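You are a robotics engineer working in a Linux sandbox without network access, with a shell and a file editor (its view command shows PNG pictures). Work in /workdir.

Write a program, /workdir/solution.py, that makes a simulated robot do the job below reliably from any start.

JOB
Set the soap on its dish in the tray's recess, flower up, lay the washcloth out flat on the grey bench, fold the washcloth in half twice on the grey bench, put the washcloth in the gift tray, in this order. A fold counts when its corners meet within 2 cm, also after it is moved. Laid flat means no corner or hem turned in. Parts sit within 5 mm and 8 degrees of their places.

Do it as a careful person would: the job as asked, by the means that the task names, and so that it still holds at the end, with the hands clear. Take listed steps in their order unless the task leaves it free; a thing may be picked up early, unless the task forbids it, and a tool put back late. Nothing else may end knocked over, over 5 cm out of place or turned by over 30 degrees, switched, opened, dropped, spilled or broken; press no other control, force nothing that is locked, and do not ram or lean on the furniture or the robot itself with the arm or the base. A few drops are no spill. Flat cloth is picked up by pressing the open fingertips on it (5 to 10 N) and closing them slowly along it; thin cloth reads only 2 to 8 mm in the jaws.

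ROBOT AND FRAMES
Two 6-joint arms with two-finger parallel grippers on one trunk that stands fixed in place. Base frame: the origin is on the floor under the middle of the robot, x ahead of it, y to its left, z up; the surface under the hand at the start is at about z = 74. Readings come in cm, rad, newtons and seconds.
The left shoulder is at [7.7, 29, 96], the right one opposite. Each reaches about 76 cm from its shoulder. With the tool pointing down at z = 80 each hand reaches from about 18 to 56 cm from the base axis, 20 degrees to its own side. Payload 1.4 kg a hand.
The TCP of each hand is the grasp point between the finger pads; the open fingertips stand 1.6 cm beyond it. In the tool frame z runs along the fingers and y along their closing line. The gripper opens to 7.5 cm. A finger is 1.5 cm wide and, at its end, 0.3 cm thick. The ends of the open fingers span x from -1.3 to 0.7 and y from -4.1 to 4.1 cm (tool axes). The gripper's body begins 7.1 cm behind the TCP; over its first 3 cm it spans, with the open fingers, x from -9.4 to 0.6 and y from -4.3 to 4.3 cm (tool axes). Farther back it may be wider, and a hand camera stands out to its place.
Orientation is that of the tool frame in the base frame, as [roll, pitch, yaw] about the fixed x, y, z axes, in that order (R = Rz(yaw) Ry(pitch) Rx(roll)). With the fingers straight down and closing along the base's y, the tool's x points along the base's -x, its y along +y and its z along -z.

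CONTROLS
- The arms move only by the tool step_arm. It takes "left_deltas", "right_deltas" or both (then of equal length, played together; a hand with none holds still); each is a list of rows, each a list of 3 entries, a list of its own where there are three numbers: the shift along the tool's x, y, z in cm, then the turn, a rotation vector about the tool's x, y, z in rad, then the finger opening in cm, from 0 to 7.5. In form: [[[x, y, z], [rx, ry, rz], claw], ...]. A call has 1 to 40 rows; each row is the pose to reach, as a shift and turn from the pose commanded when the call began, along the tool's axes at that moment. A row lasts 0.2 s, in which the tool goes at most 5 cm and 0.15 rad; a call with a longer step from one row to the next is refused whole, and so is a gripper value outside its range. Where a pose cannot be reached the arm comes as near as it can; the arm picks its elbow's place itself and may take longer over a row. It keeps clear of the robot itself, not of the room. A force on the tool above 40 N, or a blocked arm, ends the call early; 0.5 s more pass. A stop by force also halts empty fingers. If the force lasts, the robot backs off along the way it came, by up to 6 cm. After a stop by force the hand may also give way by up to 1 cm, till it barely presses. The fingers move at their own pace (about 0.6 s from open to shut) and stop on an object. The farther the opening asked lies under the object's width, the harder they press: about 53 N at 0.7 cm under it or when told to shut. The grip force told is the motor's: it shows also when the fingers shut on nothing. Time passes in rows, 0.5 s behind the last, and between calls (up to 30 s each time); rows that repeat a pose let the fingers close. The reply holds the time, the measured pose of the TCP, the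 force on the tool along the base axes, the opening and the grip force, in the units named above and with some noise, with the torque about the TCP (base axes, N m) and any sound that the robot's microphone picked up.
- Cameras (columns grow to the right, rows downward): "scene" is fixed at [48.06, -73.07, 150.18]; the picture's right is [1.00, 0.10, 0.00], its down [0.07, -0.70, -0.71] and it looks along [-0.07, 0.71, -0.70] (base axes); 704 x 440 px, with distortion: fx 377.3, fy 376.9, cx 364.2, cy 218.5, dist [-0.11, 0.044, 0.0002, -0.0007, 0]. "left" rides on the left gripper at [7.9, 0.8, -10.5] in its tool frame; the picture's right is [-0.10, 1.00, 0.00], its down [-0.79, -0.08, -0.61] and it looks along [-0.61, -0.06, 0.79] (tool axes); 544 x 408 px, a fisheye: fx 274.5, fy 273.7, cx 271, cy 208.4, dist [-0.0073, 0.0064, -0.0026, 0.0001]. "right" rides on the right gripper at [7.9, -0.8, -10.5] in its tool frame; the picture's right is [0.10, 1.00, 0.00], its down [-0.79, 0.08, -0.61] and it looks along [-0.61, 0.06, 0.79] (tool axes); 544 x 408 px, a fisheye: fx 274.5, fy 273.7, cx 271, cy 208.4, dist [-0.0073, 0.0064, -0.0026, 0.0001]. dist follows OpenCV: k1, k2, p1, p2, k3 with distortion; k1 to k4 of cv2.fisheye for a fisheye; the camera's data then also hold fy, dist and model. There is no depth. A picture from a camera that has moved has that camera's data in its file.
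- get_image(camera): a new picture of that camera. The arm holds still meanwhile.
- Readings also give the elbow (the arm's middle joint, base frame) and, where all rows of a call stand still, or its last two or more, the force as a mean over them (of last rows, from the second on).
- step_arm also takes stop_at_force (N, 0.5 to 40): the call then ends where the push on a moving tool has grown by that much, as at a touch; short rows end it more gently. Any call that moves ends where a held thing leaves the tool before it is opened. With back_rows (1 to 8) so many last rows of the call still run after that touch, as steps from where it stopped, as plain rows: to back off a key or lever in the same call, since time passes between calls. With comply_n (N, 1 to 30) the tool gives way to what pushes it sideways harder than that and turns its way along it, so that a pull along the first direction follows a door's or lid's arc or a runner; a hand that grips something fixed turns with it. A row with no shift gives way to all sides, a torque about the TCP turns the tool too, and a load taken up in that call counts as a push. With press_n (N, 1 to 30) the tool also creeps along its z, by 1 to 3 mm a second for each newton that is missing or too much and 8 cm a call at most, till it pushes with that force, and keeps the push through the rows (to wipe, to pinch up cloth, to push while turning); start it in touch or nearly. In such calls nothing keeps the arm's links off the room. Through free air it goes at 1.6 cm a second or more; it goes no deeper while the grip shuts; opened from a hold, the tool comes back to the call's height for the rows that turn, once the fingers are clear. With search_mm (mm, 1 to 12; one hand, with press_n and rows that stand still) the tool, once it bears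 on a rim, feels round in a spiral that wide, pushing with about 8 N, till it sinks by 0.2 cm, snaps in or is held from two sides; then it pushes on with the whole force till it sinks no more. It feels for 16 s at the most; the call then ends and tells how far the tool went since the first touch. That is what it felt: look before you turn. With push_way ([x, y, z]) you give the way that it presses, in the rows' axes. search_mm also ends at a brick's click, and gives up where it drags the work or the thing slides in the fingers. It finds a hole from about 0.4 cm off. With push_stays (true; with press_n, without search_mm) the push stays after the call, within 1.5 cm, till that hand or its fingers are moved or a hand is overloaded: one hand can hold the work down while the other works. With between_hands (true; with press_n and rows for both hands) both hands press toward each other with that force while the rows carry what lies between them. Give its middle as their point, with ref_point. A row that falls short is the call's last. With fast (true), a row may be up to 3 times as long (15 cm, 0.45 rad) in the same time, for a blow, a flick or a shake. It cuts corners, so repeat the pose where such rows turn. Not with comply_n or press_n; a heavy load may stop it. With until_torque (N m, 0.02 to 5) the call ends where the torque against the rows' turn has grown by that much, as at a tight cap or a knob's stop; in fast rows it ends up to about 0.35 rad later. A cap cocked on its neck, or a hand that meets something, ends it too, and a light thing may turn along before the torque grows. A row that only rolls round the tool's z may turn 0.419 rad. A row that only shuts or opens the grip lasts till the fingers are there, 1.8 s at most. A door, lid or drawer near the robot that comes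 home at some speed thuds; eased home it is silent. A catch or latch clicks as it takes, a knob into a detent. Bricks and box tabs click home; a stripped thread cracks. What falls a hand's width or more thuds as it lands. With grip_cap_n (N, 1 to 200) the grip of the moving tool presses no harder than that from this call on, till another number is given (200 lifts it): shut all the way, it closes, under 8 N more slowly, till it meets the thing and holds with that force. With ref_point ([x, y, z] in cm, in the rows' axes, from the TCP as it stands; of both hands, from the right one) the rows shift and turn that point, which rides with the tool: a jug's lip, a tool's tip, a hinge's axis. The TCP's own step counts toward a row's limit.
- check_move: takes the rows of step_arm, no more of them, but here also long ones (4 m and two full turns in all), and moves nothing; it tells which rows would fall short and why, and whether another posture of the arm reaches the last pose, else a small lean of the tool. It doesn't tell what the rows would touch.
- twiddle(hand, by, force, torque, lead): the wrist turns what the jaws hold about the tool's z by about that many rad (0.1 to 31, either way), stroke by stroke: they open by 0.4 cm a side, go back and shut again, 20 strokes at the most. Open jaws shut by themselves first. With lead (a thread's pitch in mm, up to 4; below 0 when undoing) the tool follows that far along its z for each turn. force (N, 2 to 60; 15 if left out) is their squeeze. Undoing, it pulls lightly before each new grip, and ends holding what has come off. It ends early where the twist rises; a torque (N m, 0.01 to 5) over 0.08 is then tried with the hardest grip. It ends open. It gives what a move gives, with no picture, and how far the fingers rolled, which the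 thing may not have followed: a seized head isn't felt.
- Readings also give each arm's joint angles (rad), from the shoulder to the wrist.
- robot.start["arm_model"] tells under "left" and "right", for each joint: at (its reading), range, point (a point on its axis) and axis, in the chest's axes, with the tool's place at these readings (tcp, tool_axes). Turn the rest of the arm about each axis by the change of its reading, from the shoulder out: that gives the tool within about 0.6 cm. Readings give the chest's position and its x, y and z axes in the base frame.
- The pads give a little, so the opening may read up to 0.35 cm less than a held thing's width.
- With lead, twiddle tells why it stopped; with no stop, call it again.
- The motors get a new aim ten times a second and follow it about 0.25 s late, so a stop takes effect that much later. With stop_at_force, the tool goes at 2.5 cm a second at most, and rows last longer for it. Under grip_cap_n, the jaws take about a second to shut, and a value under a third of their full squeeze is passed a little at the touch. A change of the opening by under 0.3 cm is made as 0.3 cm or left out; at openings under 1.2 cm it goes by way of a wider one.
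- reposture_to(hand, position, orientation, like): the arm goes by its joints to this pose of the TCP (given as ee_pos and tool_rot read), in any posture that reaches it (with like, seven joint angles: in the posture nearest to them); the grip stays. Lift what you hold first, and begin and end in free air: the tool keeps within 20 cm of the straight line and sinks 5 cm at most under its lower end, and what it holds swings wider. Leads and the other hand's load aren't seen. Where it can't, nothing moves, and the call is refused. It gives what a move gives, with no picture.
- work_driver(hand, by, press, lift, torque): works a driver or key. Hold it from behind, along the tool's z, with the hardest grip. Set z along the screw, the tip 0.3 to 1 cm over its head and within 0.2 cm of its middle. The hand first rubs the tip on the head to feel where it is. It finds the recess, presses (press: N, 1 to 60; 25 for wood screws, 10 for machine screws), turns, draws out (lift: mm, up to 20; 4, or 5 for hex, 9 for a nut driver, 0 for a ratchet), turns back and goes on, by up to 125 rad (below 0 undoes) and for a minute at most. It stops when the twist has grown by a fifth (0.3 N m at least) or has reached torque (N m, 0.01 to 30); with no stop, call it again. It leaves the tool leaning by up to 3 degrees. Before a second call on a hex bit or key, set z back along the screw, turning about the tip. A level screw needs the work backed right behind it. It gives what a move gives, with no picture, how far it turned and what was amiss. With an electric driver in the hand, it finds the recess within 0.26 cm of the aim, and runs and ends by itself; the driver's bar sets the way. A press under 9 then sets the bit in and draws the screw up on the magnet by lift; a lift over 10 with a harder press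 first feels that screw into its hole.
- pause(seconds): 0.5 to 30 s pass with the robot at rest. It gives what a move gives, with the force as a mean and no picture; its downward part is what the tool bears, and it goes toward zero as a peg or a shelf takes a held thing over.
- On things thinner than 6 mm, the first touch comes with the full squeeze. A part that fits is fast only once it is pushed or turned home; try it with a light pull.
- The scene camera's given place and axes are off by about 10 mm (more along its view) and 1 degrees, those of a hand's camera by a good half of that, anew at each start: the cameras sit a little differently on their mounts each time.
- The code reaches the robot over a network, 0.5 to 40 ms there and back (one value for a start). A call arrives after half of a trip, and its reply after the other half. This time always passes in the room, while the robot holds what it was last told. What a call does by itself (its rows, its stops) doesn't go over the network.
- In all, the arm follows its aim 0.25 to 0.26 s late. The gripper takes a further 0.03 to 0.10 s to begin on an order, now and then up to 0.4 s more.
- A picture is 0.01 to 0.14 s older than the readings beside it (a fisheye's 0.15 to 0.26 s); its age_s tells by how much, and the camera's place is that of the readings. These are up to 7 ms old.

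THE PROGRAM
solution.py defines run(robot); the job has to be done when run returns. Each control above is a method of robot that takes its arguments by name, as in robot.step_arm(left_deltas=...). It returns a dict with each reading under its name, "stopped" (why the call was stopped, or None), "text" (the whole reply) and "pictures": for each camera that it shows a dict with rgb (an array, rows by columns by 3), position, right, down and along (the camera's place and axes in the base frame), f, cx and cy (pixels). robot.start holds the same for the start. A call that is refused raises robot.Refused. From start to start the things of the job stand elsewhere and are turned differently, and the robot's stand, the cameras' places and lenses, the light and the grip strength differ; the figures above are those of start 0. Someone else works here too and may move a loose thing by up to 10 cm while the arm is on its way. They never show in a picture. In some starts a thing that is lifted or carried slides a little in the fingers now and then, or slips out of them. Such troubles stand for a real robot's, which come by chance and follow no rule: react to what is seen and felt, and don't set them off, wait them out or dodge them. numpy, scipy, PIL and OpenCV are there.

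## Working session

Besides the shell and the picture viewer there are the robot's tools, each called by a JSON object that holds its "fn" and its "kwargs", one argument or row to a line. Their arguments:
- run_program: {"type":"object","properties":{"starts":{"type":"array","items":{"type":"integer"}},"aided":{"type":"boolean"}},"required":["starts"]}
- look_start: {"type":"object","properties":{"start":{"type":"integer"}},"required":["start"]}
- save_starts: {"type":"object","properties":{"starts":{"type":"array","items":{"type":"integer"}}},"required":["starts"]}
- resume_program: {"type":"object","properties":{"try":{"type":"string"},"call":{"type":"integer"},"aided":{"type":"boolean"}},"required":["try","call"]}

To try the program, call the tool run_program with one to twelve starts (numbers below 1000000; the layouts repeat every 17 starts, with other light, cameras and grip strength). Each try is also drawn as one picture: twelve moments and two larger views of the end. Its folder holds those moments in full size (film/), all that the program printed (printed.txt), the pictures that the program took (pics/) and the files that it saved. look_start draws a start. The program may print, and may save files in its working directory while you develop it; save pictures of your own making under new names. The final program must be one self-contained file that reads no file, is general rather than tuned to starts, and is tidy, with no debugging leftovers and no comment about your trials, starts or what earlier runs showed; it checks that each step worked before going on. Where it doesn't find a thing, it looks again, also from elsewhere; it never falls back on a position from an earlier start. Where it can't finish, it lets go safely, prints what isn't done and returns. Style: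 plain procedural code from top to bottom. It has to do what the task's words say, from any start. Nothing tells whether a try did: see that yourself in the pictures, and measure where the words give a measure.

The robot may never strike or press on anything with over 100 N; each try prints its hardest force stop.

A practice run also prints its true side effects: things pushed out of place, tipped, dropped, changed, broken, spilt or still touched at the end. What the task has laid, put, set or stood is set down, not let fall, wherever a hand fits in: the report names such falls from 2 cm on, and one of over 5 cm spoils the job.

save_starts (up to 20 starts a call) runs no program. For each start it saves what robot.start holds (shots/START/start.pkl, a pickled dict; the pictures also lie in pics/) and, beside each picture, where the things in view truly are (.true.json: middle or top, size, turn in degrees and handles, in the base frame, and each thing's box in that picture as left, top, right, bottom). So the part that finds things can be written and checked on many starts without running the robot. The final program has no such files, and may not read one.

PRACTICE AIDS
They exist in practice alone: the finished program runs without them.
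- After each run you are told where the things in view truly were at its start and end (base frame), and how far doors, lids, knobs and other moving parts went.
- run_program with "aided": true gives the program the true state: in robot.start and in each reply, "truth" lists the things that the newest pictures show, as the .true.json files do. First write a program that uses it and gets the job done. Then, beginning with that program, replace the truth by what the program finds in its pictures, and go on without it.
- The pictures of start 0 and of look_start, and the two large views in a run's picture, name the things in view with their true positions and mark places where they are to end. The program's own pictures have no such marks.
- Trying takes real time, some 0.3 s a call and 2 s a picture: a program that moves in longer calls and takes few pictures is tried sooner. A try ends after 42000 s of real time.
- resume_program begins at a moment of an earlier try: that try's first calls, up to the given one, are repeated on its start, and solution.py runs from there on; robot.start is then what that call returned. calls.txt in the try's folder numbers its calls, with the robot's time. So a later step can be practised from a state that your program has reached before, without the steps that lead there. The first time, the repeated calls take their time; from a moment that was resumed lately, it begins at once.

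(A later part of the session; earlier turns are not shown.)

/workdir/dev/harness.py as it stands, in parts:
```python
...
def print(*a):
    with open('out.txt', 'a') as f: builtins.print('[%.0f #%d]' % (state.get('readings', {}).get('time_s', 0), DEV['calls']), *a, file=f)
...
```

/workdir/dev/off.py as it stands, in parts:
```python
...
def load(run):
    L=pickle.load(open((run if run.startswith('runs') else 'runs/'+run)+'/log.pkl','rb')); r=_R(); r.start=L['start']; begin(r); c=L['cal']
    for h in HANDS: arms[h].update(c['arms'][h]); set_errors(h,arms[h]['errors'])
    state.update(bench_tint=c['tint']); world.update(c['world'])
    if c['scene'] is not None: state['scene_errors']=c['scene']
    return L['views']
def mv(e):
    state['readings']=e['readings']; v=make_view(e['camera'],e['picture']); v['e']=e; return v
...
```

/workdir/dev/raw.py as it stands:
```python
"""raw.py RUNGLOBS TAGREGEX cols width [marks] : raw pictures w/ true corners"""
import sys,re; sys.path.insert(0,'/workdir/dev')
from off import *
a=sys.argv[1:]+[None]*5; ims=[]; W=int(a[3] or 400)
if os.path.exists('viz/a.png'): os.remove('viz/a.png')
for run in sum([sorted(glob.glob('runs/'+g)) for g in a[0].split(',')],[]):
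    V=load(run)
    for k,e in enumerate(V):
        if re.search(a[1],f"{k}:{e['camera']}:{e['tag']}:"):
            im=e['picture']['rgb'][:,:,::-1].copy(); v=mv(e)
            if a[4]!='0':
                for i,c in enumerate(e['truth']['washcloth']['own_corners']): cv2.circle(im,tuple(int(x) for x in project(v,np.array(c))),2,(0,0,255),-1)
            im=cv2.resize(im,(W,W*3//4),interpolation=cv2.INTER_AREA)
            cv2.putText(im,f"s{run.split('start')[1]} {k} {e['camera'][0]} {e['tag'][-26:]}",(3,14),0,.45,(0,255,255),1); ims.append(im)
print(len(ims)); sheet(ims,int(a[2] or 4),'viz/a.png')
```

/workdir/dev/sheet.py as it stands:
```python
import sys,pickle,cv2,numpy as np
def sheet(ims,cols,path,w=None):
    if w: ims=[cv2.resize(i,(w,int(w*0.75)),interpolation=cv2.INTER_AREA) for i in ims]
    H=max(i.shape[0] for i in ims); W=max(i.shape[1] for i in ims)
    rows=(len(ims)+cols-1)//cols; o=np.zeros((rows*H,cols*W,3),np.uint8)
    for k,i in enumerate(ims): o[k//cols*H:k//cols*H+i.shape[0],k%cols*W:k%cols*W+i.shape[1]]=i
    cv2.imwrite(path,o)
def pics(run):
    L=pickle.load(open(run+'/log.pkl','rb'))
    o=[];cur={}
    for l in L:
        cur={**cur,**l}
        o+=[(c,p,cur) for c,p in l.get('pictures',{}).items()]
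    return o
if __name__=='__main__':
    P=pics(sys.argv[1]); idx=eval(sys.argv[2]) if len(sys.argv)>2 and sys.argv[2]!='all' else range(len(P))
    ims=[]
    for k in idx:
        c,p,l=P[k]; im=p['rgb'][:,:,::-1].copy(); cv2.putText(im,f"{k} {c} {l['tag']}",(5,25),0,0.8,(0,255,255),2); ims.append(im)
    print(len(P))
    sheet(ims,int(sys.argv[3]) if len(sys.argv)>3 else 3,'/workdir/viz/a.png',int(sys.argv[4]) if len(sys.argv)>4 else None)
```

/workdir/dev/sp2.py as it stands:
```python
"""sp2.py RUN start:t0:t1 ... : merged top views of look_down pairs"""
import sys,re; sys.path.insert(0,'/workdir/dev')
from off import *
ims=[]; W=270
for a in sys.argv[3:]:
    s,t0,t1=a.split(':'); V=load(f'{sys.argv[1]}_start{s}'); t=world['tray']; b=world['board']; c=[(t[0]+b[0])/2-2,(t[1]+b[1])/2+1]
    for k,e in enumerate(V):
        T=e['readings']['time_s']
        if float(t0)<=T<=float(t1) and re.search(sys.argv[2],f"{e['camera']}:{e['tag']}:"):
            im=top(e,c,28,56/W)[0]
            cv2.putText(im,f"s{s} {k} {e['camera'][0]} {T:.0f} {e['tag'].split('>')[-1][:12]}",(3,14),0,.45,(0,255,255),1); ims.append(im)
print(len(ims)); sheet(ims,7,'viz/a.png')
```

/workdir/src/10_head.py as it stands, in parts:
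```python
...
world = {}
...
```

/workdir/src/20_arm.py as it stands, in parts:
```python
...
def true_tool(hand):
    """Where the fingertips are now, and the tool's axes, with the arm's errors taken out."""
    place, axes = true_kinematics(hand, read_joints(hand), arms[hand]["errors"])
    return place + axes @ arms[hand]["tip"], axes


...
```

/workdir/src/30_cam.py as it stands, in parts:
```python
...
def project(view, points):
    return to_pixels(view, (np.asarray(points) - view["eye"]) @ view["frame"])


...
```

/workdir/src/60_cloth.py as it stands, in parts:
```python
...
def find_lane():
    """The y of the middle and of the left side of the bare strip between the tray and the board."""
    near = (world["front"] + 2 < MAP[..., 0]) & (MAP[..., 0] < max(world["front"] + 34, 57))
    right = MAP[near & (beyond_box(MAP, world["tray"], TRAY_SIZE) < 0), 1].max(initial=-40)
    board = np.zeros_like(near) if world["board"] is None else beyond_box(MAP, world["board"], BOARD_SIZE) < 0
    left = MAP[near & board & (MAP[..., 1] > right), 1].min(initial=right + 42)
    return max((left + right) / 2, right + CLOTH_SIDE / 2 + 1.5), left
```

View /workdir/viz/a.png

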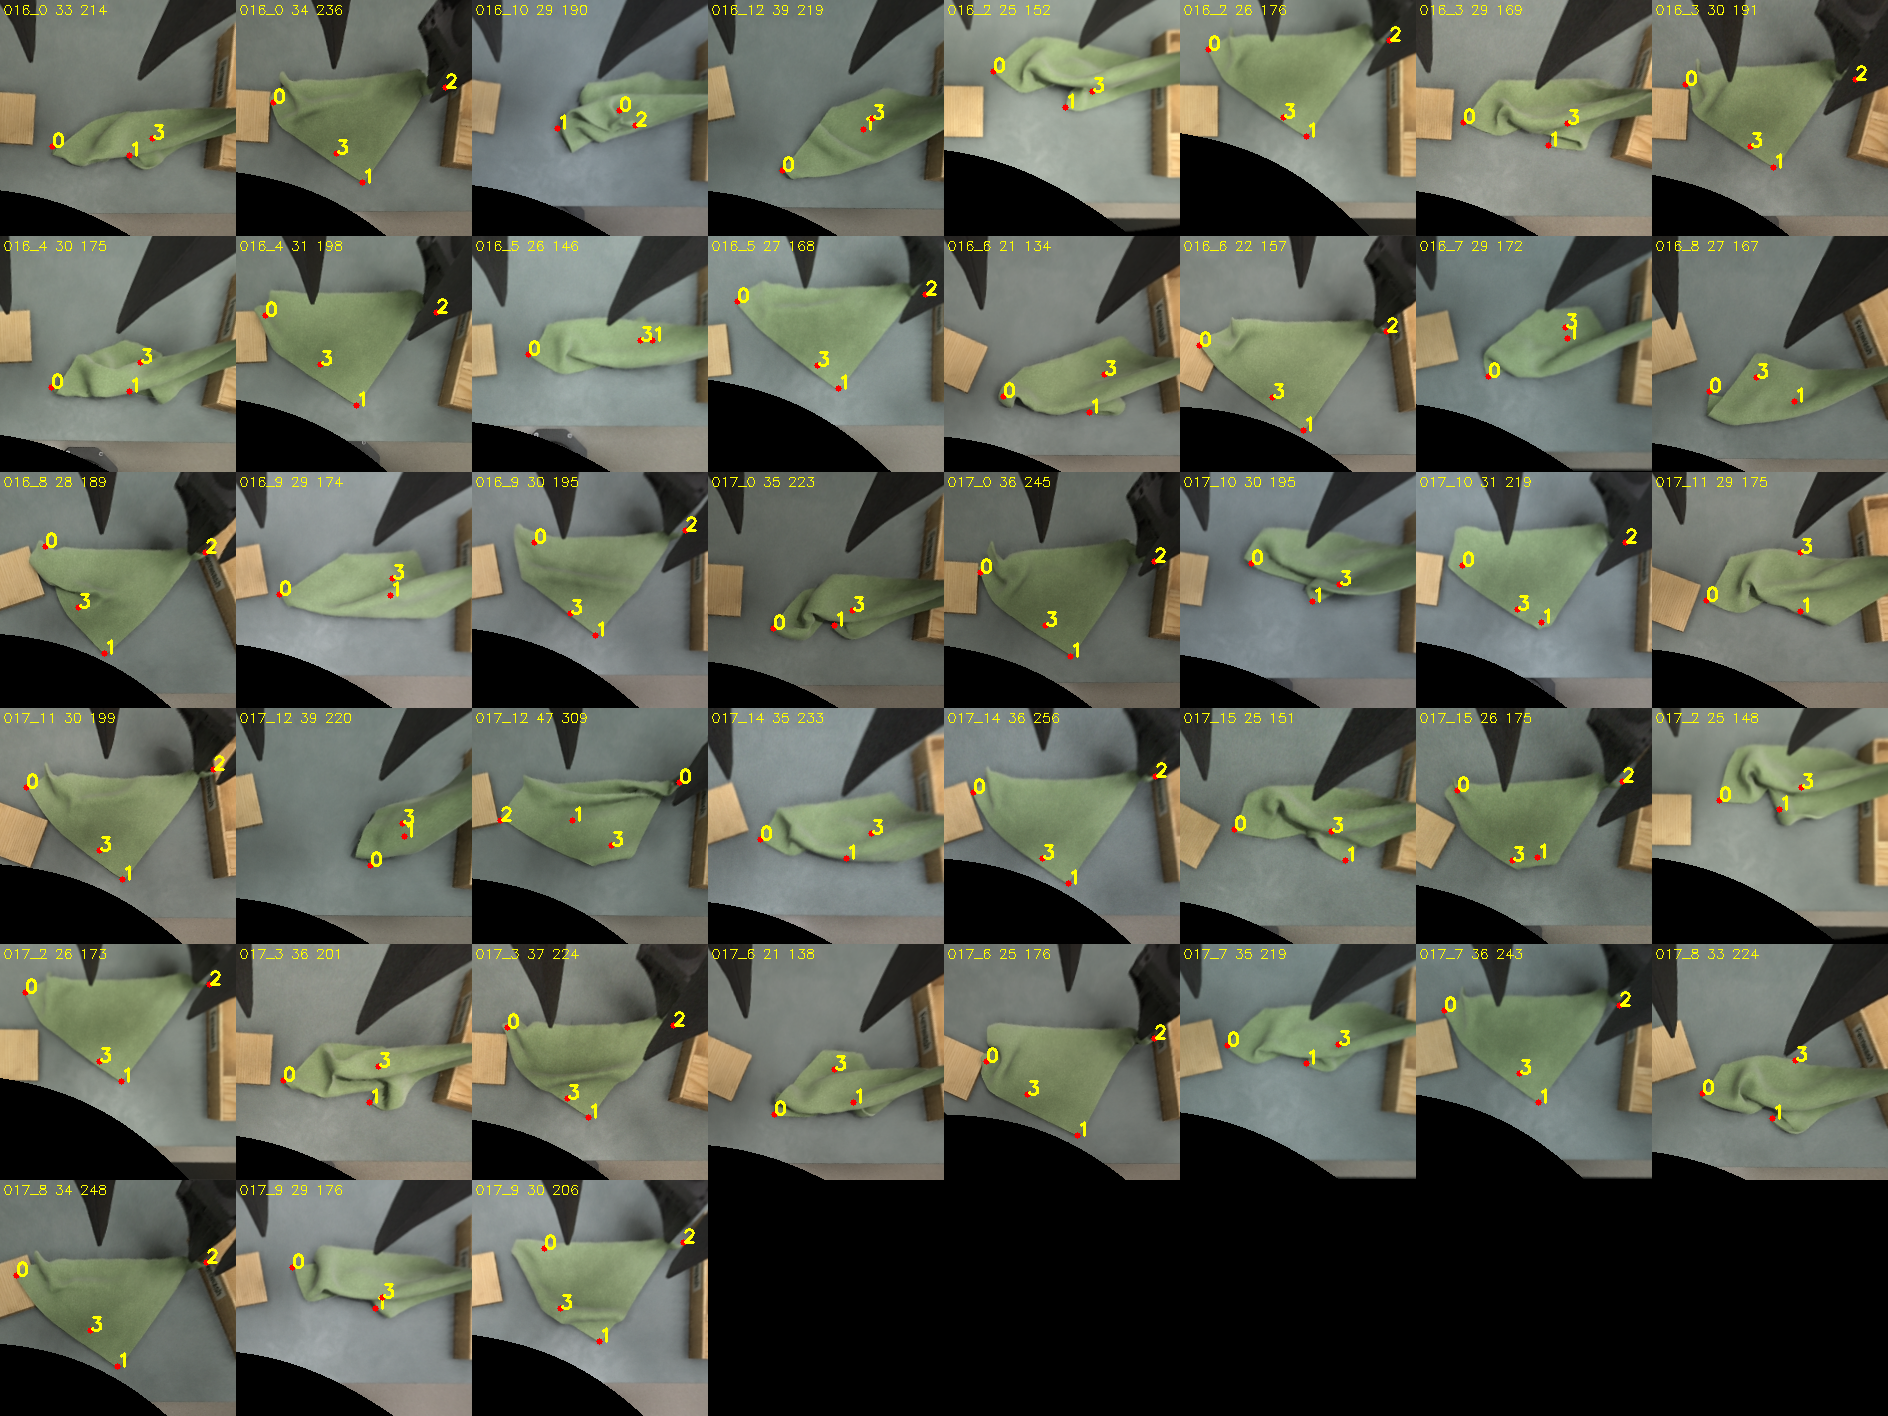

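```bash
cd /workdir; grep -E 'scoop|pinch|trails|corner|ODD' runs/017_start12/out.txt | cut -c1-220 | head -24; python3 dev/sp2.py 017 'right:.*find_cloth:|scene:.*uncover|left:.*(trail_out|neighbouring_corner):' 12:100:450 | tail -1; for s in 0 2 3 6 7 8 9 10 11 12 14 15; do python3 - <<E
import sys; sys.path.insert(0,'/workdir/dev')
from off import *
V=load('017_start$s'); print($s, 'front',round(world['front'],1),'lane',np.round(find_lane(),1),'tray',world['tray'].round(1),'board',world['board'].round(1))
E
done
```

```text
[135 #97] . pinch right True 0.39
[208 #146] . pinch right True 0.43
[220 #151] the cloth trails 20.1 cm
[273 #178] . scoop right True 0.39
[285 #183] the cloth trails 33.1 cm
[296 #188] . pinch left True 0.39
[309 #195] the next corner makes 142 degrees, 22.3 cm from the held one
[309 #195] starting over with the washcloth: no second corner of the washcloth came free
[309 #196] ODD  right hand out of reach, approached as far as the arm can: row 11 (row 11: the arm would meet the other arm; short by 1.4 cm and 0.017 rad)
[312 #198] ODD  right hand out of reach, approached as far as the arm can: row 1 (row 1: the arm would meet the other arm; short by 0.7 cm and 0.017 rad)
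[314 #200] ODD  right hand out of reach, approached as far as the arm can: row 1 (row 1: the arm would meet the other arm; short by 0.7 cm and 0.017 rad)
[316 #202] ODD  right hand out of reach, approached as far as the arm can: row 1 (row 1: the arm would meet the other arm; short by 1.9 cm and 0.035 rad)
[318 #204] ODD  right hand out of reach, approached as far as the arm can: row 1 (row 1: the arm would meet the other arm; short by 2.0 cm and 0.035 rad)
[319 #206] ODD  right hand out of reach, approached as far as the arm can: row 1 (row 1: the arm would meet the other arm; short by 2.0 cm and 0.035 rad)
[344 #220] . pinch right False 3.51
[367 #233] . pinch right False 4.06
[389 #245] . scoop right False 4.91
[411 #257] . scoop right False 4.91
[434 #270] . scoop right False 4.84
[454 #282] . scoop right False 4.88
[468 #284] starting over with the washcloth: no corner of the washcloth could be taken
[488 #296] . pinch right False 3.39
[511 #309] . pinch right False 3.98
[532 #321] . scoop right False 4.95
17
0 front 32.8 lane [-0.4 18.6] tray [ 56.3 -31.6  74.   -7.1] board [54.1 29.8 74.  86.6]
2 front 17.4 lane [-1.4 17.4] tray [ 38.7 -31.   74.    1.5] board [ 37.7  28.3  74.  -90.5]
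3 front 22.4 lane [-1.6 16.4] tray [ 47.4 -33.4  74.  -14.6] board [45.3 27.6 74.  86.7]
6 front 32.4 lane [-10.5   7.6] tray [ 58.  -40.2  74.    7.3] board [55.9 19.8 74.  65.8]
7 front 17.4 lane [ 7.7 25.6] tray [ 42.  -22.2  74.   -6.3] board [ 40.8  37.5  74.  -77.3]
8 front 27.2 lane [-10.5   6. ] tray [ 53.7 -41.4  74.   22.3] board [ 50.9  18.   74.  -71.9]
9 front 22.6 lane [-4.9 16. ] tray [ 42.7 -36.5  74.   -0.7] board [ 44.1  27.7  74.  -79.8]
10 front 22.2 lane [ 2. 23.] tray [ 42.4 -30.2  74.   -2.5] board [45.3 35.2 74.  81.7]
11 front 22.2 lane [-11.6   5.2] tray [ 47.  -40.3  74.    7.2] board [42.4 17.3 74.  69.3]
12 front 32.8 lane [ 3. 24.] tray [ 52.9 -29.8  74.   -5.2] board [ 56.3  36.4  74.  -78.2]
14 front 27.6 lane [-5.6 12.8] tray [ 50.6 -36.   74.    7.3] board [ 48.   24.9  74.  -71.1]
15 front 21.8 lane [-2.1 16. ] tray [ 47.6 -33.3  74.  -10.6] board [44.9 28.1 74.  60.9]
```

View /workdir/viz/a.png

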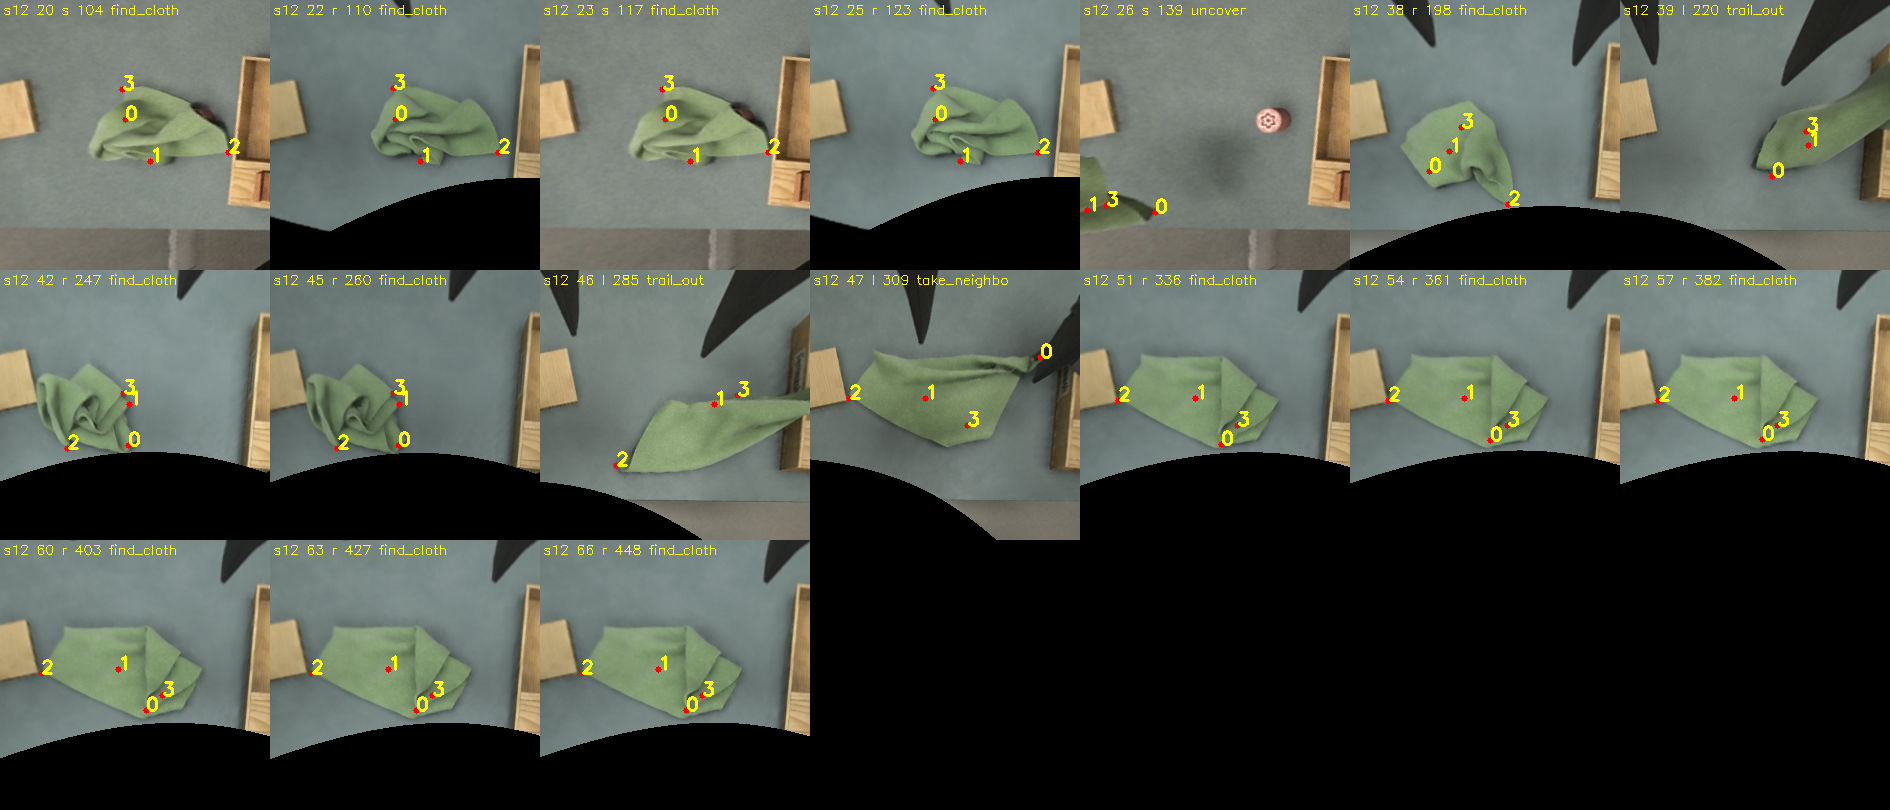

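```bash
cd /workdir; cat dev/lg.py; python3 dev/lg.py 017_start12 194 222 right | cut -c1-200
```

```text
import sys; sys.path.insert(0,'/workdir/dev')
from off import *
np.set_printoptions(precision=1)
run=sys.argv[1]; load(run); L=pickle.load(open('runs/'+run+'/log.pkl','rb'))['log']; a,b=map(int,sys.argv[2:4])
for n,t,r in L:
    if a<=n<=b:
        state['readings']=r; o=f"#{n} {r['time_s']:.1f}"
        for h in (sys.argv[4:] or HANDS): o+=f" {h[0]}{true_pose(h)[:6]} F{np.array(r[h+'_contact_force']).round(0)} g{r[h+'_finger_gap']} f{r[h+'_finger_force']:.0f}"
        print(o,(r['stopped'] or '')[:50])
#194 308.6 r[ 58.8 -12.8  76.8 -41.6   8.7  13.6] F[-5. -2.  1.] g0.35 f50 
#196 311.5 r[ 50.7  -0.6  85.9 -38.6  10.4  11. ] F[13. -0. -9.] g0.35 f50 
#197 312.5 r[ 50.7  -0.6  85.9 -38.6  10.4  11. ] F[11. -2. -9.] g0.35 f50 
#198 313.2 r[ 50.7  -0.6  85.9 -38.6  10.4  11. ] F[12. -2. -9.] g0.35 f50 
#199 314.2 r[ 50.6  -0.6  85.9 -38.6  10.4  11. ] F[11. -2. -8.] g0.35 f50 
#200 315.0 r[ 50.6  -0.6  85.9 -38.6  10.4  11. ] F[11. -2. -9.] g0.35 f50 
#201 316.0 r[ 50.6  -0.6  85.9 -38.6  10.4  11. ] F[11. -2. -9.] g0.35 f50 
#202 316.7 r[ 50.6  -0.6  85.9 -38.6  10.4  11. ] F[10. -2. -8.] g0.35 f49 
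#203 317.7 r[ 50.6  -0.6  85.9 -38.6  10.4  11. ] F[10. -3. -9.] g0.35 f49 
#204 318.4 r[ 50.6  -0.6  85.9 -38.6  10.4  11. ] F[10. -2. -8.] g0.35 f50 
#205 319.4 r[ 50.6  -0.6  85.9 -38.6  10.4  11. ] F[ 10.  -3. -10.] g0.35 f49 
#206 320.1 r[ 50.6  -0.6  85.9 -38.6  10.4  11. ] F[ 9. -2. -9.] g0.35 f50 
#207 321.2 r[ 50.6  -0.6  85.9 -38.6  10.4  11. ] F[  9.  -3. -10.] g0.35 f49 
#208 322.7 r[ 50.8  -0.6  86.1 -38.6  10.6  11.1] F[ -4. -10. -12.] g7.49 f0 
#209 325.8 r[ 49.5   1.6  87.1 -40.4   4.4  13.8] F[-1. -2. -2.] g7.49 f0 
#210 329.7 r[ 17.8 -37.4  90.7 -36.8  -6.3   3.3] F[-1.  1. -1.] g7.49 f0 
#213 334.0 r[ 45.8  -7.8 102.5  -5.3  15.2  16.9] F[8. 2. 4.] g7.49 f0 
#214 335.1 r[ 45.8  -7.8 102.4  -5.3  15.2  16.9] F[5. 4. 3.] g7.49 f0 
#216 336.1 r[ 45.8  -7.8 102.4  -5.3  15.2  16.9] F[5. 2. 2.] g7.49 f0 
#218 339.0 r[ 45.8  -7.8 102.4  -5.3  15.2  16.9] F[3. 1. 2.] g7.49 f0 
#219 343.6 r[ 50.4  -3.6  79.  102.9  26.7   1.2] F[-6. -3. -0.] g3.51 f0 
#220 344.5 r[ 50.3  -3.4  76.1 103.1  26.7   1.3] F[-0. -1.  3.] g3.51 f0 
#221 346.8 r[ 50.3  -3.3  75.9 102.9  26.9   1.7] F[1. 0. 1.] g7.06 f0 
#222 348.1 r[ 50.6  -3.9  82.6 103.5  27.4  -0.4] F[10.  4. -1.] g7.06 f0 
```

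```bash
cd /workdir; for s in 0 2 3 6 7 8 9 10 11 14 15; do echo "== $s: $(grep -E '\. pinch|\. scoop right|trails|starting over|next corner' runs/017_start$s/out.txt | awk '/starting over/{f=1} f' | sed -E 's/ #[0-9]+\]/]/; s/the cloth trails/tr/; s/starting over with the washcloth: (.{12}).*/XX \1/; s/the next corner makes ([0-9]+).*/nc \1/; s/\. (pinch|scoop) (.)[a-z]* (.)[a-z]*/\1 \2\3/; s/^\[[0-9]+\] //' | head -22 | tr '\n' '|')"; done; python3 - <<'E'
import pickle
L=pickle.load(open('/workdir/runs/017_start2/log.pkl','rb'))
for k in (30,70): print(L['views'][k]['truth']['washcloth'])
E
```

```text
== 0: starting over with the washcloth: again|pinch rT 0.85|tr 9.7 cm|scoop rT 0.34|tr 34.6 cm|pinch lT 0.38|nc 134|XX no second co|
== 2: starting over with the washcloth: again|pinch rT 0.24|tr 29.9 cm|scoop rT 0.45|tr 24.0 cm|scoop rT 0.38|tr 29.2 cm|scoop rT 0.51|tr 26.7 cm|scoop rT 0.38|XX the washclot|
== 3: starting over with the washcloth: again|pinch rT 0.59|tr 16.9 cm|scoop rT 0.28|tr 31.5 cm|pinch lT 0.38|nc 95|scoop rT 0.49|scoop rT 0.42|scoop rF 7.49|scoop rF 7.49|scoop rF 7.46|XX the right ha|
== 6: starting over with the washcloth: again|pinch rT 0.41|tr 15.1 cm|scoop rT 0.3|tr 30.5 cm|pinch lF 7.51|pinch lF 7.29|pinch lF 7.29|XX the left han|pinch rT 0.33|tr 30.3 cm|pinch lT 0.3|nc 114|scoop rT 0.44|scoop rT 0.37|scoop rT 0.26|XX the washclot|
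== 7: XX the right ha|pinch rT 0.46|tr 15.1 cm|scoop rT 0.4|tr 25.4 cm|scoop rT 0.26|tr 33.2 cm|pinch lT 0.37|nc 95|scoop rT 0.35|scoop rT 0.35|scoop rT 1.23|
== 8: XX the left han|pinch rT 0.31|tr 32.0 cm|pinch lT 0.56|nc 89|XX the washclot|pinch rT 0.47|tr 30.7 cm|pinch lT 0.62|nc 101|XX the washclot|pinch rT 0.31|tr 31.0 cm|pinch lT 0.34|nc 141|XX no second co|pinch rT 0.43|tr 28.6 cm|scoop rT 0.5|tr 25.0 cm|scoop rT 0.47|tr 26.6 cm|
== 9: starting over with the washcloth: again|pinch rT 0.3|tr 36.3 cm|pinch lT 0.36|XX the washclot|pinch rT 0.4|tr 36.1 cm|pinch lT 0.33|nc 138|XX no second co|pinch rT 0.3|tr 25.2 cm|scoop rT 0.46|tr 32.0 cm|pinch lT 0.36|nc 89|scoop rT 0.43|scoop rT 0.4|scoop rT 0.96|
== 10: starting over with the washcloth: again|pinch rT 0.42|tr 25.5 cm|scoop rT 0.42|tr 24.4 cm|scoop rT 0.32|tr 32.2 cm|pinch lT 0.36|nc 97|scoop rT 0.53|scoop rT 0.44|scoop rT 0.4|scoop rT 1.08|
== 11: starting over with the washcloth: again|pinch rT 0.41|tr 17.9 cm|scoop rT 0.3|tr 24.8 cm|scoop rT 0.37|tr 28.0 cm|scoop rT 0.37|tr 26.6 cm|scoop rT 0.44|XX the washclot|
== 14: starting over with the washcloth: again|pinch rT 0.46|tr 10.7 cm|scoop rT 0.26|tr 26.4 cm|scoop rT 0.41|tr 31.9 cm|pinch lT 0.41|nc 135|XX no second co|
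== 15: XX no second co|pinch rT 0.48|tr 33.6 cm|pinch lT 0.36|nc 151|XX no second co|pinch rT 0.44|tr 22.6 cm|scoop rT 0.32|tr 31.9 cm|pinch lT 0.28|nc 119|XX the washclot|pinch rT 0.48|tr 28.7 cm|scoop rT 0.28|tr 30.5 cm|pinch lT 0.24|nc 122|scoop rT 0.4|scoop rT 0.4|scoop rT 1.2|
{'name': 'washcloth', 'centre': [42.8, -1.5, 74.3], 'corners': [[28.5, -16.6, 74.6], [57.6, -15.7, 74.3], [56.7, 14.0, 74.3], [27.2, 12.4, 74.3]], 'top_z': 75.0, 'own_corners': [[56.7, 14.0, 74.3], [27.2, 12.4, 74.3], [28.5, -16.6, 74.6], [57.6, -15.7, 74.3]], 'lies_open': 0.99}
{'name': 'washcloth', 'centre': [40.6, 0.0, 75.1], 'corners': [[45.8, -14.3, 75.6], [51.2, 7.1, 75.6], [41.1, 19.3, 76.2], [31.8, -5.9, 75.2]], 'top_z': 77.4, 'own_corners': [[41.5, 1.6, 74.3], [41.1, 19.3, 76.2], [42.9, 0.8, 74.9], [36.1, -12.5, 76.4]], 'lies_open': 0.57}
```

```bash
cd /workdir; grep -B1 -E 'False' runs/017_start{3,6,7,9,10,0,2,11,14,15}/out.txt | grep -v '^--' | cut -c10-210 | head -30; grep -h ODD runs/017_start*/out.txt | cut -c1-90 | sed -E 's/^\[[0-9 #]+\]//' | sort | uniq -c; grep -A3 -B3 slipped runs/017_start9/out.txt | cut -c1-150
```

```text
start3/out.txt-[142 #106] the soap is 0.35, 0.37 cm from its place
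start3/out.txt:[142 #106] TRUE soap False [0.33, 0.32] 78.6 tilt 7
start3/out.txt-[785 #472] . scoop left True 0.38
start3/out.txt:[789 #475] . scoop right False 7.49
start3/out.txt-[789 #476] ODD fold_in_half>take_edge right hand out of reach, approached as far as the arm can: row 4 (row 4: the arm would meet the robot's body; short by 0.5 cm and 0.0 rad)
start3/out.txt:[795 #480] . scoop right False 7.49
start3/out.txt-[795 #481] ODD fold_in_half>take_edge right hand out of reach, approached as far as the arm can: row 4 (row 4: the arm would meet the robot's body; short by 0.9 cm and 0.0 rad)
start3/out.txt:[800 #485] . scoop right False 7.46
start6/out.txt-[138 #85] the cloth trails 31.6 cm
start6/out.txt:[138 #85] . pinch left False 7.51
start6/out.txt:[147 #93] . pinch left False 7.25
start6/out.txt-[382 #229] FOLDED [[-0.3, -0.7, 0.6], [-0.6, -0.8, 1.2], [-1.8, 0.4, 2.3]] spread 1.84
start6/out.txt:[429 #255] . scoop right False 0.89
start6/out.txt-[474 #278] mishap the folded washcloth does not lie neatly in the tray
start6/out.txt:[474 #278] INTRAY [[-0.7, -2.0, 0.0], [-0.8, -2.0, 0.6], [-1.6, -0.8, 2.0]] spread 2.16 ok False
start6/out.txt-[598 #345] the cloth trails 30.5 cm
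start6/out.txt:[598 #345] . pinch left False 7.51
start6/out.txt:[608 #353] . pinch left False 7.29
start6/out.txt:[616 #358] . pinch left False 7.29
start7/out.txt-[446 #280] FOLDED [[0.2, -0.4, 0.6], [-0.4, -2.3, 1.2], [-0.7, -0.9, 1.7]] spread 2.38
start7/out.txt:[492 #306] . scoop right False 0.9
start7/out.txt:[517 #318] . scoop right False 0.86
start7/out.txt:[542 #330] . scoop right False 0.88
start0/out.txt-[528 #326] mishap the folded washcloth does not lie neatly in the tray
start0/out.txt:[528 #326] INTRAY [[-1.2, -1.1, 0.6], [-0.0, 0.2, 1.1], [-0.5, 1.7, 2.0]] spread 2.79 ok False
start14/out.txt-[536 #316] mishap the folded washcloth does not lie neatly in the tray
start14/out.txt:[536 #316] INTRAY [[-0.9, -0.3, 1.8], [-0.5, 0.4, 1.7], [-0.4, 1.8, 2.1]] spread 2.12 ok False
      1  ODD  left hand out of reach, approached as far as the arm can: row 1 (row 1: th
     41  ODD  right hand out of reach, approached as far as the arm can: row 1 (row 1: t
      2  ODD  right hand out of reach, approached as far as the arm can: row 10 (row 10:
      1  ODD  right hand out of reach, approached as far as the arm can: row 11 (row 11:
      1  ODD  right hand out of reach, approached as far as the arm can: row 3 (row 3: t
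      2  ODD  right hand out of reach, approached as far as the arm can: row 6 (row 6: t
      1  ODD  right hand out of reach, approached as far as the arm can: row 8 (row 8: t
      2  ODD  right hand out of reach, approached as far as the arm can: row 9 (row 9: t
      3  ODD fold_in_half>take_edge right hand out of reach, approached as far as the ar
      9  ODD lay_flat>take_neighbouring_corner>take_edge left hand out of reach, approac
      3  ODD take_neighbouring_corner>take_edge>scoop left hand out of reach, approached
      1  ODD trail_out>take_a_corner>find_cloth right hand out of reach, approached as f
[528 #326] . pinch right True 0.3
[544 #332] the cloth trails 36.3 cm
[554 #337] . pinch left True 0.36
[557 #338] starting over with the washcloth: the washcloth slipped from the fingers
[590 #355] . pinch right True 0.4
[607 #361] the cloth trails 36.1 cm
[616 #366] . pinch left True 0.33
```

```bash
cd /workdir; grep -E 'ODD (lay_flat|trail)' runs/017_start*/out.txt | cut -c10-260; python3 dev/lg.py 017_start3 470 478 | cut -c1-220; grep 'TRUE cloth' runs/017_start3/out.txt | tail -1;  python3 dev/lg.py 017_start6 84 100 | cut -c1-220; python3 dev/lg.py 017_start9 336 339 | cut -c1-220
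```

```text
start6/out.txt:[498 #296] ODD trail_out>take_a_corner>find_cloth right hand out of reach, approached as far as the arm can: row 13 (row 13: joint 4 at its end (1 is at the shoulder); short by 1.1 cm and 0.017 rad)
start8/out.txt:[248 #146] ODD lay_flat>take_neighbouring_corner>take_edge left hand out of reach, approached as far as the arm can: row 4 (row 4: the arm would meet the other arm; short by 1.2 cm and 0.017 rad)
start8/out.txt:[251 #150] ODD lay_flat>take_neighbouring_corner>take_edge left hand out of reach, approached as far as the arm can: row 1 (row 1: the arm would meet the other arm; short by 0.9 cm and 0.0 rad)
start8/out.txt:[253 #151] ODD lay_flat>take_neighbouring_corner>take_edge left hand out of reach, approached as far as the arm can: row 1 (row 1: the arm would meet the other arm; short by 1.7 cm and 0.017 rad)
start8/out.txt:[254 #152] ODD lay_flat>take_neighbouring_corner>take_edge left hand out of reach, approached as far as the arm can: row 1 (row 1: the arm would meet the other arm; short by 2.1 cm and 0.052 rad)
start8/out.txt:[257 #156] ODD lay_flat>take_neighbouring_corner>take_edge left hand out of reach, approached as far as the arm can: row 1 (row 1: the arm would meet the other arm; short by 0.9 cm and 0.0 rad)
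start8/out.txt:[258 #157] ODD lay_flat>take_neighbouring_corner>take_edge left hand out of reach, approached as far as the arm can: row 1 (row 1: the arm would meet the other arm; short by 1.7 cm and 0.017 rad)
start8/out.txt:[259 #158] ODD lay_flat>take_neighbouring_corner>take_edge left hand out of reach, approached as far as the arm can: row 1 (row 1: the arm would meet the other arm; short by 2.2 cm and 0.052 rad)
start8/out.txt:[262 #162] ODD lay_flat>take_neighbouring_corner>take_edge left hand out of reach, approached as far as the arm can: row 1 (row 1: the arm would meet the other arm; short by 0.9 cm and 0.0 rad)
start8/out.txt:[264 #163] ODD lay_flat>take_neighbouring_corner>take_edge left hand out of reach, approached as far as the arm can: row 1 (row 1: the arm would meet the other arm; short by 1.8 cm and 0.017 rad)
#470 779.3 l[  28.7   12.8   75.1 -100.2   23.6    3.2] F[ 0. -0.  2.] g4.62 f0 r[ 34.  -15.7 102.2   0.3   6.1   2.1] F[-0.  0. -1.] g7.49 f0 
#471 783.7 l[  31.    11.9   74.4 -100.7   24.8    8.2] F[ 0. -0.  8.] g0.38 f53 r[ 34.  -15.7 102.2   0.3   6.1   2.1] F[ 1.  0. -0.] g7.49 f0 
#472 784.6 l[  30.8   12.2   75.8 -100.3   24.1    7.6] F[ 2. -2. -4.] g0.38 f54 r[ 34.  -15.7 102.2   0.3   6.1   2.1] F[ 1.  1. -0.] g7.49 f0 
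#473 788.3 l[  30.8   12.2   75.8 -100.3   24.1    7.6] F[ 1. -1. -2.] g0.38 f54 r[ 24.7 -14.   81.2  78.8  23.5  -0.6] F[-2.  0.  2.] g7.49 f0 
#474 789.3 l[  30.8   12.2   75.8 -100.3   24.1    7.6] F[ 0. -1. -2.] g0.38 f52 r[ 24.6 -13.9  81.1  79.1  23.4  -0.5] F[-2. -0.  1.] g7.49 f0 
#476 791.2 l[  30.8   12.2   75.8 -100.3   24.1    7.6] F[ 1. -1. -3.] g0.38 f52 r[ 21.8 -13.4  81.   79.6  23.5  -0.3] F[ 2.  1. -0.] g7.0 f0 
#477 792.5 l[  30.9   12.2   75.9 -100.3   24.1    7.6] F[ 0. -1. -3.] g0.38 f52 r[ 21.7 -13.4  88.2  79.6  23.7  -0.6] F[ 1.  1. -2.] g7.0 f0 
#478 793.8 l[  30.9   12.2   75.9 -100.3   24.1    7.7] F[ 1. -1. -1.] g0.38 f53 r[ 24.1 -14.1  81.1  78.7  23.7  -0.4] F[-0. -0.  2.] g7.49 f0 
[772 #465] TRUE cloth [[28.1, 13.7, 74.8], [57.2, 8.8, 74.3], [50.9, -20.4, 74.6], [23.0, -14.3, 74.4]] open 0.98 top 75.2 gaps [28.5 28.6 29.5 29.9 41.  41.3]
#84 138.2 l[41.6  4.4 99.1 -9.7 10.2 -4.9] F[ 2. -0.  2.] g7.51 f0 r[ 47.1 -29.6  85.8  64.    0.3   0.3] F[ 3.  2. -1.] g0.37 f60 
#86 141.0 l[41.5  4.4 99.1 -9.8 10.2 -4.9] F[-4.  3. -3.] g6.96 f0 r[ 47.1 -29.6  85.8  64.    0.3   0.3] F[ 2. -0. -0.] g0.37 f60 
#87 142.4 l[ 41.3   4.7 105.6  -8.1  20.3  -9.9] F[-3.  2. -4.] g6.96 f0 r[ 47.1 -29.6  85.8  64.    0.3   0.3] F[ 2. -0. -1.] g0.37 f60 
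#88 143.5 l[ 44.5  -4.   99.5  -7.3  22.  -14. ] F[-6.  5. -5.] g7.25 f0 r[ 47.1 -29.6  85.8  64.    0.3   0.3] F[2. 1. 0.] g0.37 f60 
#89 144.5 l[ 44.5  -4.   99.5  -7.3  22.  -14. ] F[-5.  5. -4.] g7.25 f0 r[ 47.1 -29.6  85.8  64.    0.3   0.3] F[ 2.  1. -1.] g0.37 f60 
#91 145.9 l[38.6  2.1 98.8 -9.6  8.1 -4.9] F[ 7. -6.  3.] g7.25 f0 r[ 47.1 -29.6  85.8  64.    0.3   0.3] F[ 2.  0. -1.] g0.37 f60 
#92 146.9 l[38.7  2.2 98.8 -9.4  8.  -4.9] F[ 4. -5.  3.] g7.25 f0 r[ 47.1 -29.6  85.8  64.    0.3   0.3] F[ 2. -0. -0.] g0.37 f60 
#94 149.7 l[38.7  2.2 98.9 -9.4  8.  -4.9] F[ 5. -4.  2.] g6.99 f0 r[ 47.2 -29.6  85.8  64.    0.4   0.3] F[2. 0. 0.] g0.37 f60 
#95 151.1 l[ 38.6   2.5 105.8  -8.2  18.1 -10.6] F[ 5. -5.  5.] g6.99 f0 r[ 47.2 -29.6  85.8  64.    0.4   0.3] F[ 2.  0. -0.] g0.37 f60 
#96 152.4 l[ 43.7  -3.4  98.8  -7.9  20.3 -13. ] F[ 4. -3.  3.] g7.33 f0 r[ 47.2 -29.6  85.8  64.    0.4   0.3] F[ 1.  0. -0.] g0.37 f60 
#97 153.4 l[ 43.6  -3.4  98.6  -7.9  20.1 -12.7] F[ 3. -2.  3.] g7.33 f0 r[ 47.2 -29.6  85.8  64.    0.4   0.3] F[2. 1. 0.] g0.37 f60 
#99 156.3 l[48.4 -2.4 78.2 34.1 24.  -0.7] F[-4.  4.  0.] g5.99 f0 r[ 47.2 -29.6  85.8  64.    0.4   0.2] F[ 2. -0. -0.] g0.37 f60 
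#100 157.2 l[48.5 -2.3 75.4 33.9 23.9 -0.3] F[-1. -1.  2.] g5.99 f0 r[ 47.2 -29.6  85.8  64.    0.4   0.2] F[1. 0. 0.] g0.37 f60 
#336 553.4 l[46.2  6.7 74.3 47.4 -0.5 -0.5] F[-4.  3. 10.] g0.36 f56 r[ 42.1 -24.   86.  -35.7   0.1  -0.2] F[ 1.  1. -0.] g0.2 f56 
#337 554.4 l[46.1  6.9 75.4 47.4  0.2  0.2] F[ 5. -3. -3.] g0.36 f56 r[ 42.1 -24.   86.  -35.7   0.1  -0.2] F[ 2.  0. -1.] g0.2 f55 
#338 556.9 l[41.9  9.3 99.9  1.9  9.  -4.7] F[ 7. -5.  3.] g0.4 f56 r[ 42.2 -19.2  99.9 -49.9   1.9   3.3] F[ 2. -1.  1.] g0.07 f48 
#339 559.2 l[ 38.5  -4.7  99.9   2.1  13.7 -13.6] F[ 5. -5.  4.] g0.4 f56 r[ 42.2 -19.2  99.9 -49.9   1.9   3.3] F[3. 0. 1.] g0.07 f48 
```

```bash
cd /workdir; cat > dev/v1.py <<'E'
"""v1.py RUNGLOB PREFIX : crops round the corner stack in p0..p3"""
import sys,re; sys.path.insert(0,'/workdir/dev')
from off import *
ims=[]; W=230
for run in sum([sorted(glob.glob('runs/'+g)) for g in sys.argv[1].split(',')],[]):
    V=load(run)
    for pre in sys.argv[2].split(','):
      for i in range(4):
        es=[e for e in V if e['tag']==f'{pre}_p{i}'][:1]
        if not es: ims.append(np.zeros((W,W,3),np.uint8)); continue
        e=es[0]; v=mv(e); C=np.array(e['truth']['washcloth']['own_corners']); C=C[np.argsort(C[:,2])]
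        p=project(v,C); c=p.mean(0); h=60; M=np.array([[W/2/h,0,W/2-c[0]*W/2/h],[0,W/2/h,W/2-c[1]*W/2/h]])
        im=cv2.warpAffine(e['picture']['rgb'][:,:,::-1].copy(),M,(W,W),flags=cv2.INTER_CUBIC)
        for q,col in zip(p,((0,0,255),(0,255,255),(255,0,0),(255,0,255))): cv2.circle(im,tuple(int(x) for x in M@np.r_[q,1]),2,col,-1)
        cv2.putText(im,f"{run.split('start')[1]} {pre[0]}{i}",(3,14),0,.45,(0,255,255),1); ims.append(im)
print(len(ims)); sheet(ims,8,'viz/a.png')
E
python3 dev/v1.py '017_start2,017_start6,017_start7,017_start9,017_start10' fold2,tray
```

```text
40
```

View /workdir/viz/a.png

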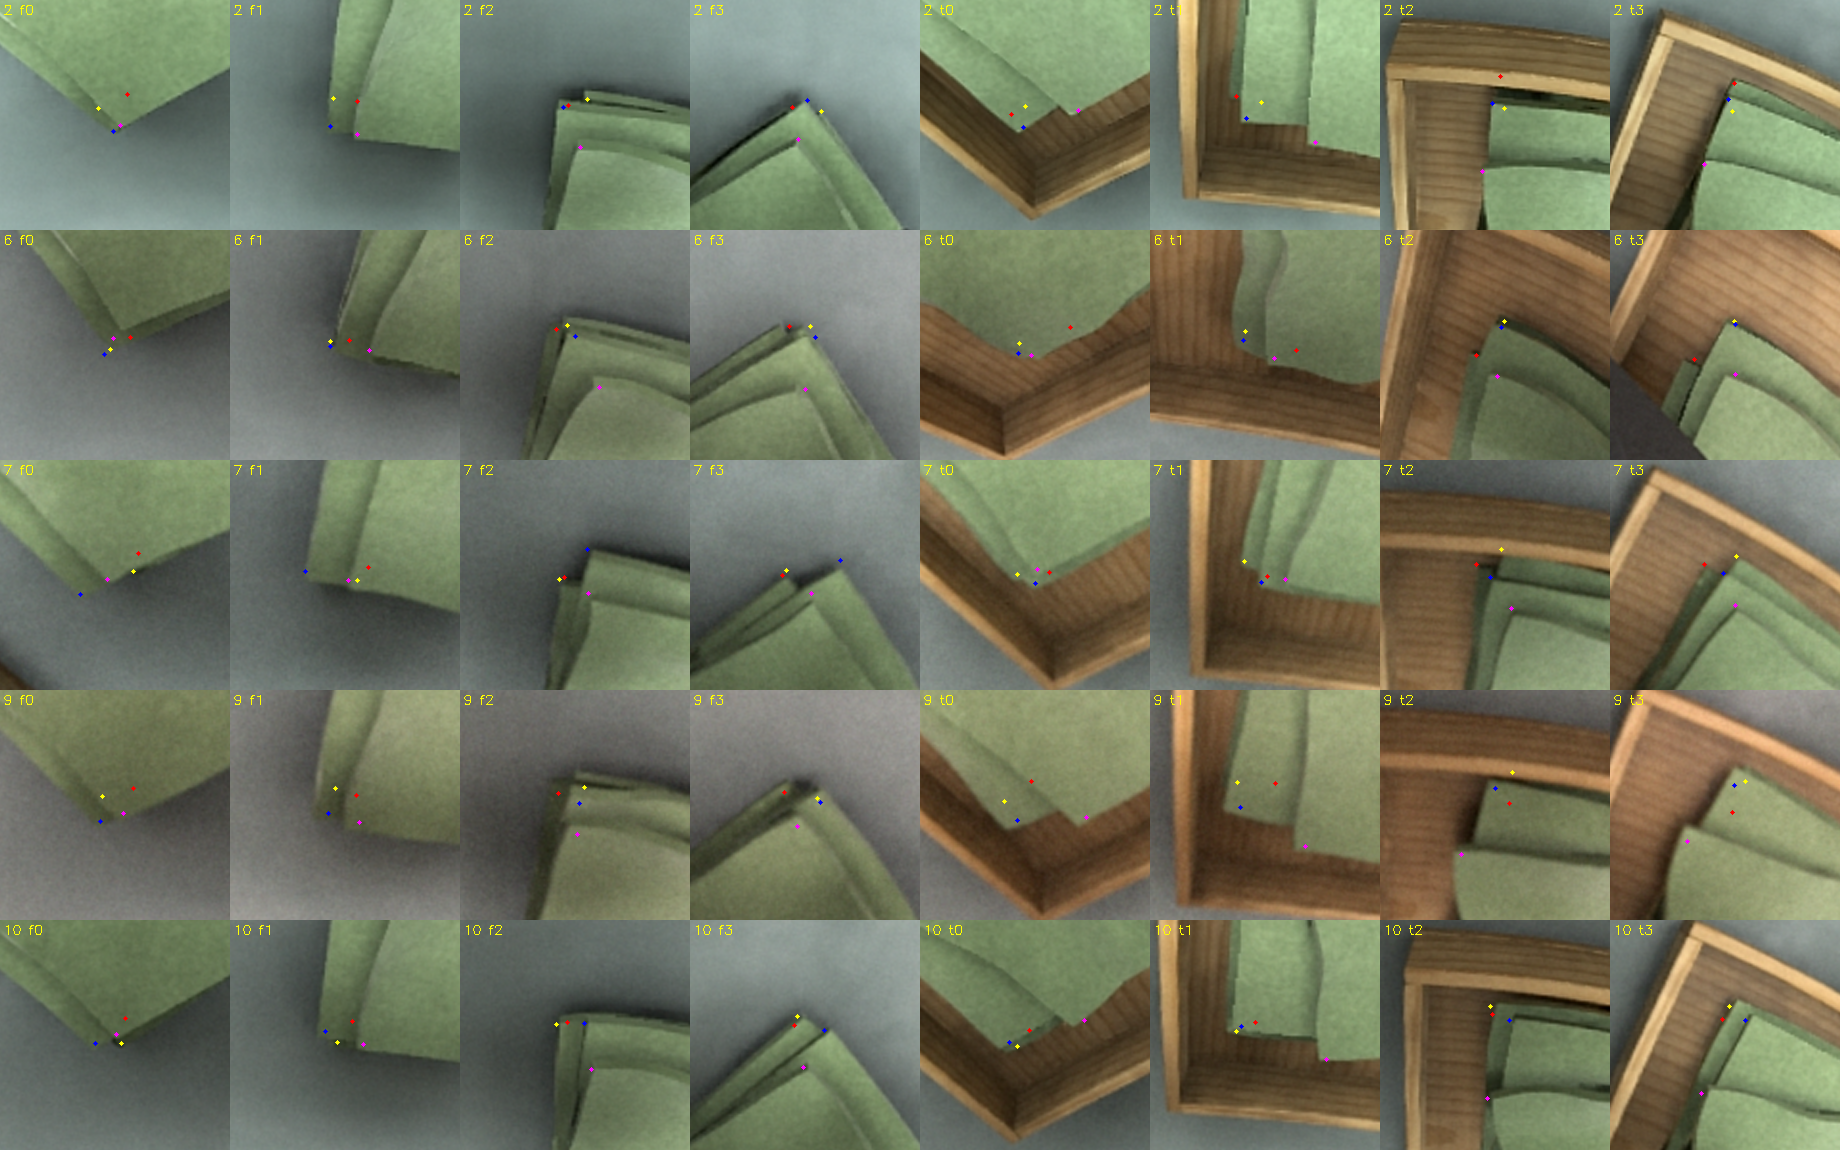

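```bash
cd /workdir; cat runs/021_*/out.txt | cut -c1-250; cat dev/rr.sh; python3 - <<'E'
import sys; sys.path.insert(0,'/workdir/dev')
from off import *
V=load(glob.glob('runs/021_*')[0]); ims=[]
for e in V:
    if e['tag'] in ('hang','end','pressed','up'):
        im=e['picture']['rgb'][:,:,::-1].copy()
        if e['camera']=='scene':
            v=mv(e); c=project(v,true_tool('right')[0]).astype(int); im=cv2.resize(im[max(c[1]-60,0):c[1]+90,c[0]-110:c[0]+90],(544,408),interpolation=cv2.INTER_CUBIC)
        cv2.putText(im,e['tag'],(3,14),0,.5,(0,255,255),1); ims.append(im)
sheet(ims,3,'viz/a.png')
E
```

```text
[408 #6] TRUE cloth [[52.2, -4.7, 76.4], [52.9, -5.6, 75.5], [52.1, -5.6, 74.9], [52.7, -4.7, 74.3]] open 0.28 top 78.2 gaps [1.  1.2 1.5 1.5 1.8 2.2]
[421 #13] closed gap 1.74 z 75.2 corners from hand [[3.2, -2.5, -0.9], [2.6, -3.2, -0.1], [3.2, -2.9, 0.7], [2.3, -2.1, 0.9]]
[422 #14] pose [50.1  0.4 76.1 -1.9 20.9  0.8  0. ]
[426 #18] hang gap 1.47 z 92.3 corners from hand [[3.5, -1.1, -3.5], [2.9, -1.8, -3.4], [3.8, -2.5, -2.2], [2.8, -2.0, -0.6]]
[439 #23] pressed gap 1.47 z 76.5 corners from hand [[3.4, -2.6, -1.3], [2.8, -3.0, -1.0], [3.5, -3.1, -0.0], [2.6, -1.8, 0.7]]
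[445 #26] opened gap 6.4 z 75.9 corners from hand [[3.0, -3.9, -1.0], [2.5, -4.5, -0.8], [3.2, -5.3, -0.1], [2.5, -4.1, 0.4]]
[448 #29] up gap 6.43 z 82.2 corners from hand [[3.5, -4.5, -7.3], [3.0, -5.0, -6.7], [3.6, -5.7, -6.2], [3.2, -4.3, -5.3]]
[448 #29] RESULT [ 4.2 -2. ] 0 6.5 12 before [[-0.6, -0.9, 0.6], [0.2, -0.9, 1.2], [-0.5, -0.0, 2.1]] after [[-0.5, -0.5, 0.6], [0.1, -1.2, 1.1], [-0.3, 0.2, 2.0]] 1.46
r=$(ls -d runs/[0-9]* | sort | tail -1); grep -v 'TRUE cloth' $r/out.txt | sed 's/corners from hand//' | cut -c1-200; python3 dev/raw.py $(basename $r) "${1:-closed|hang|pressed|opened|:up:|:end:}" ${2:-7} ${3:-280} 0 >/dev/null
```

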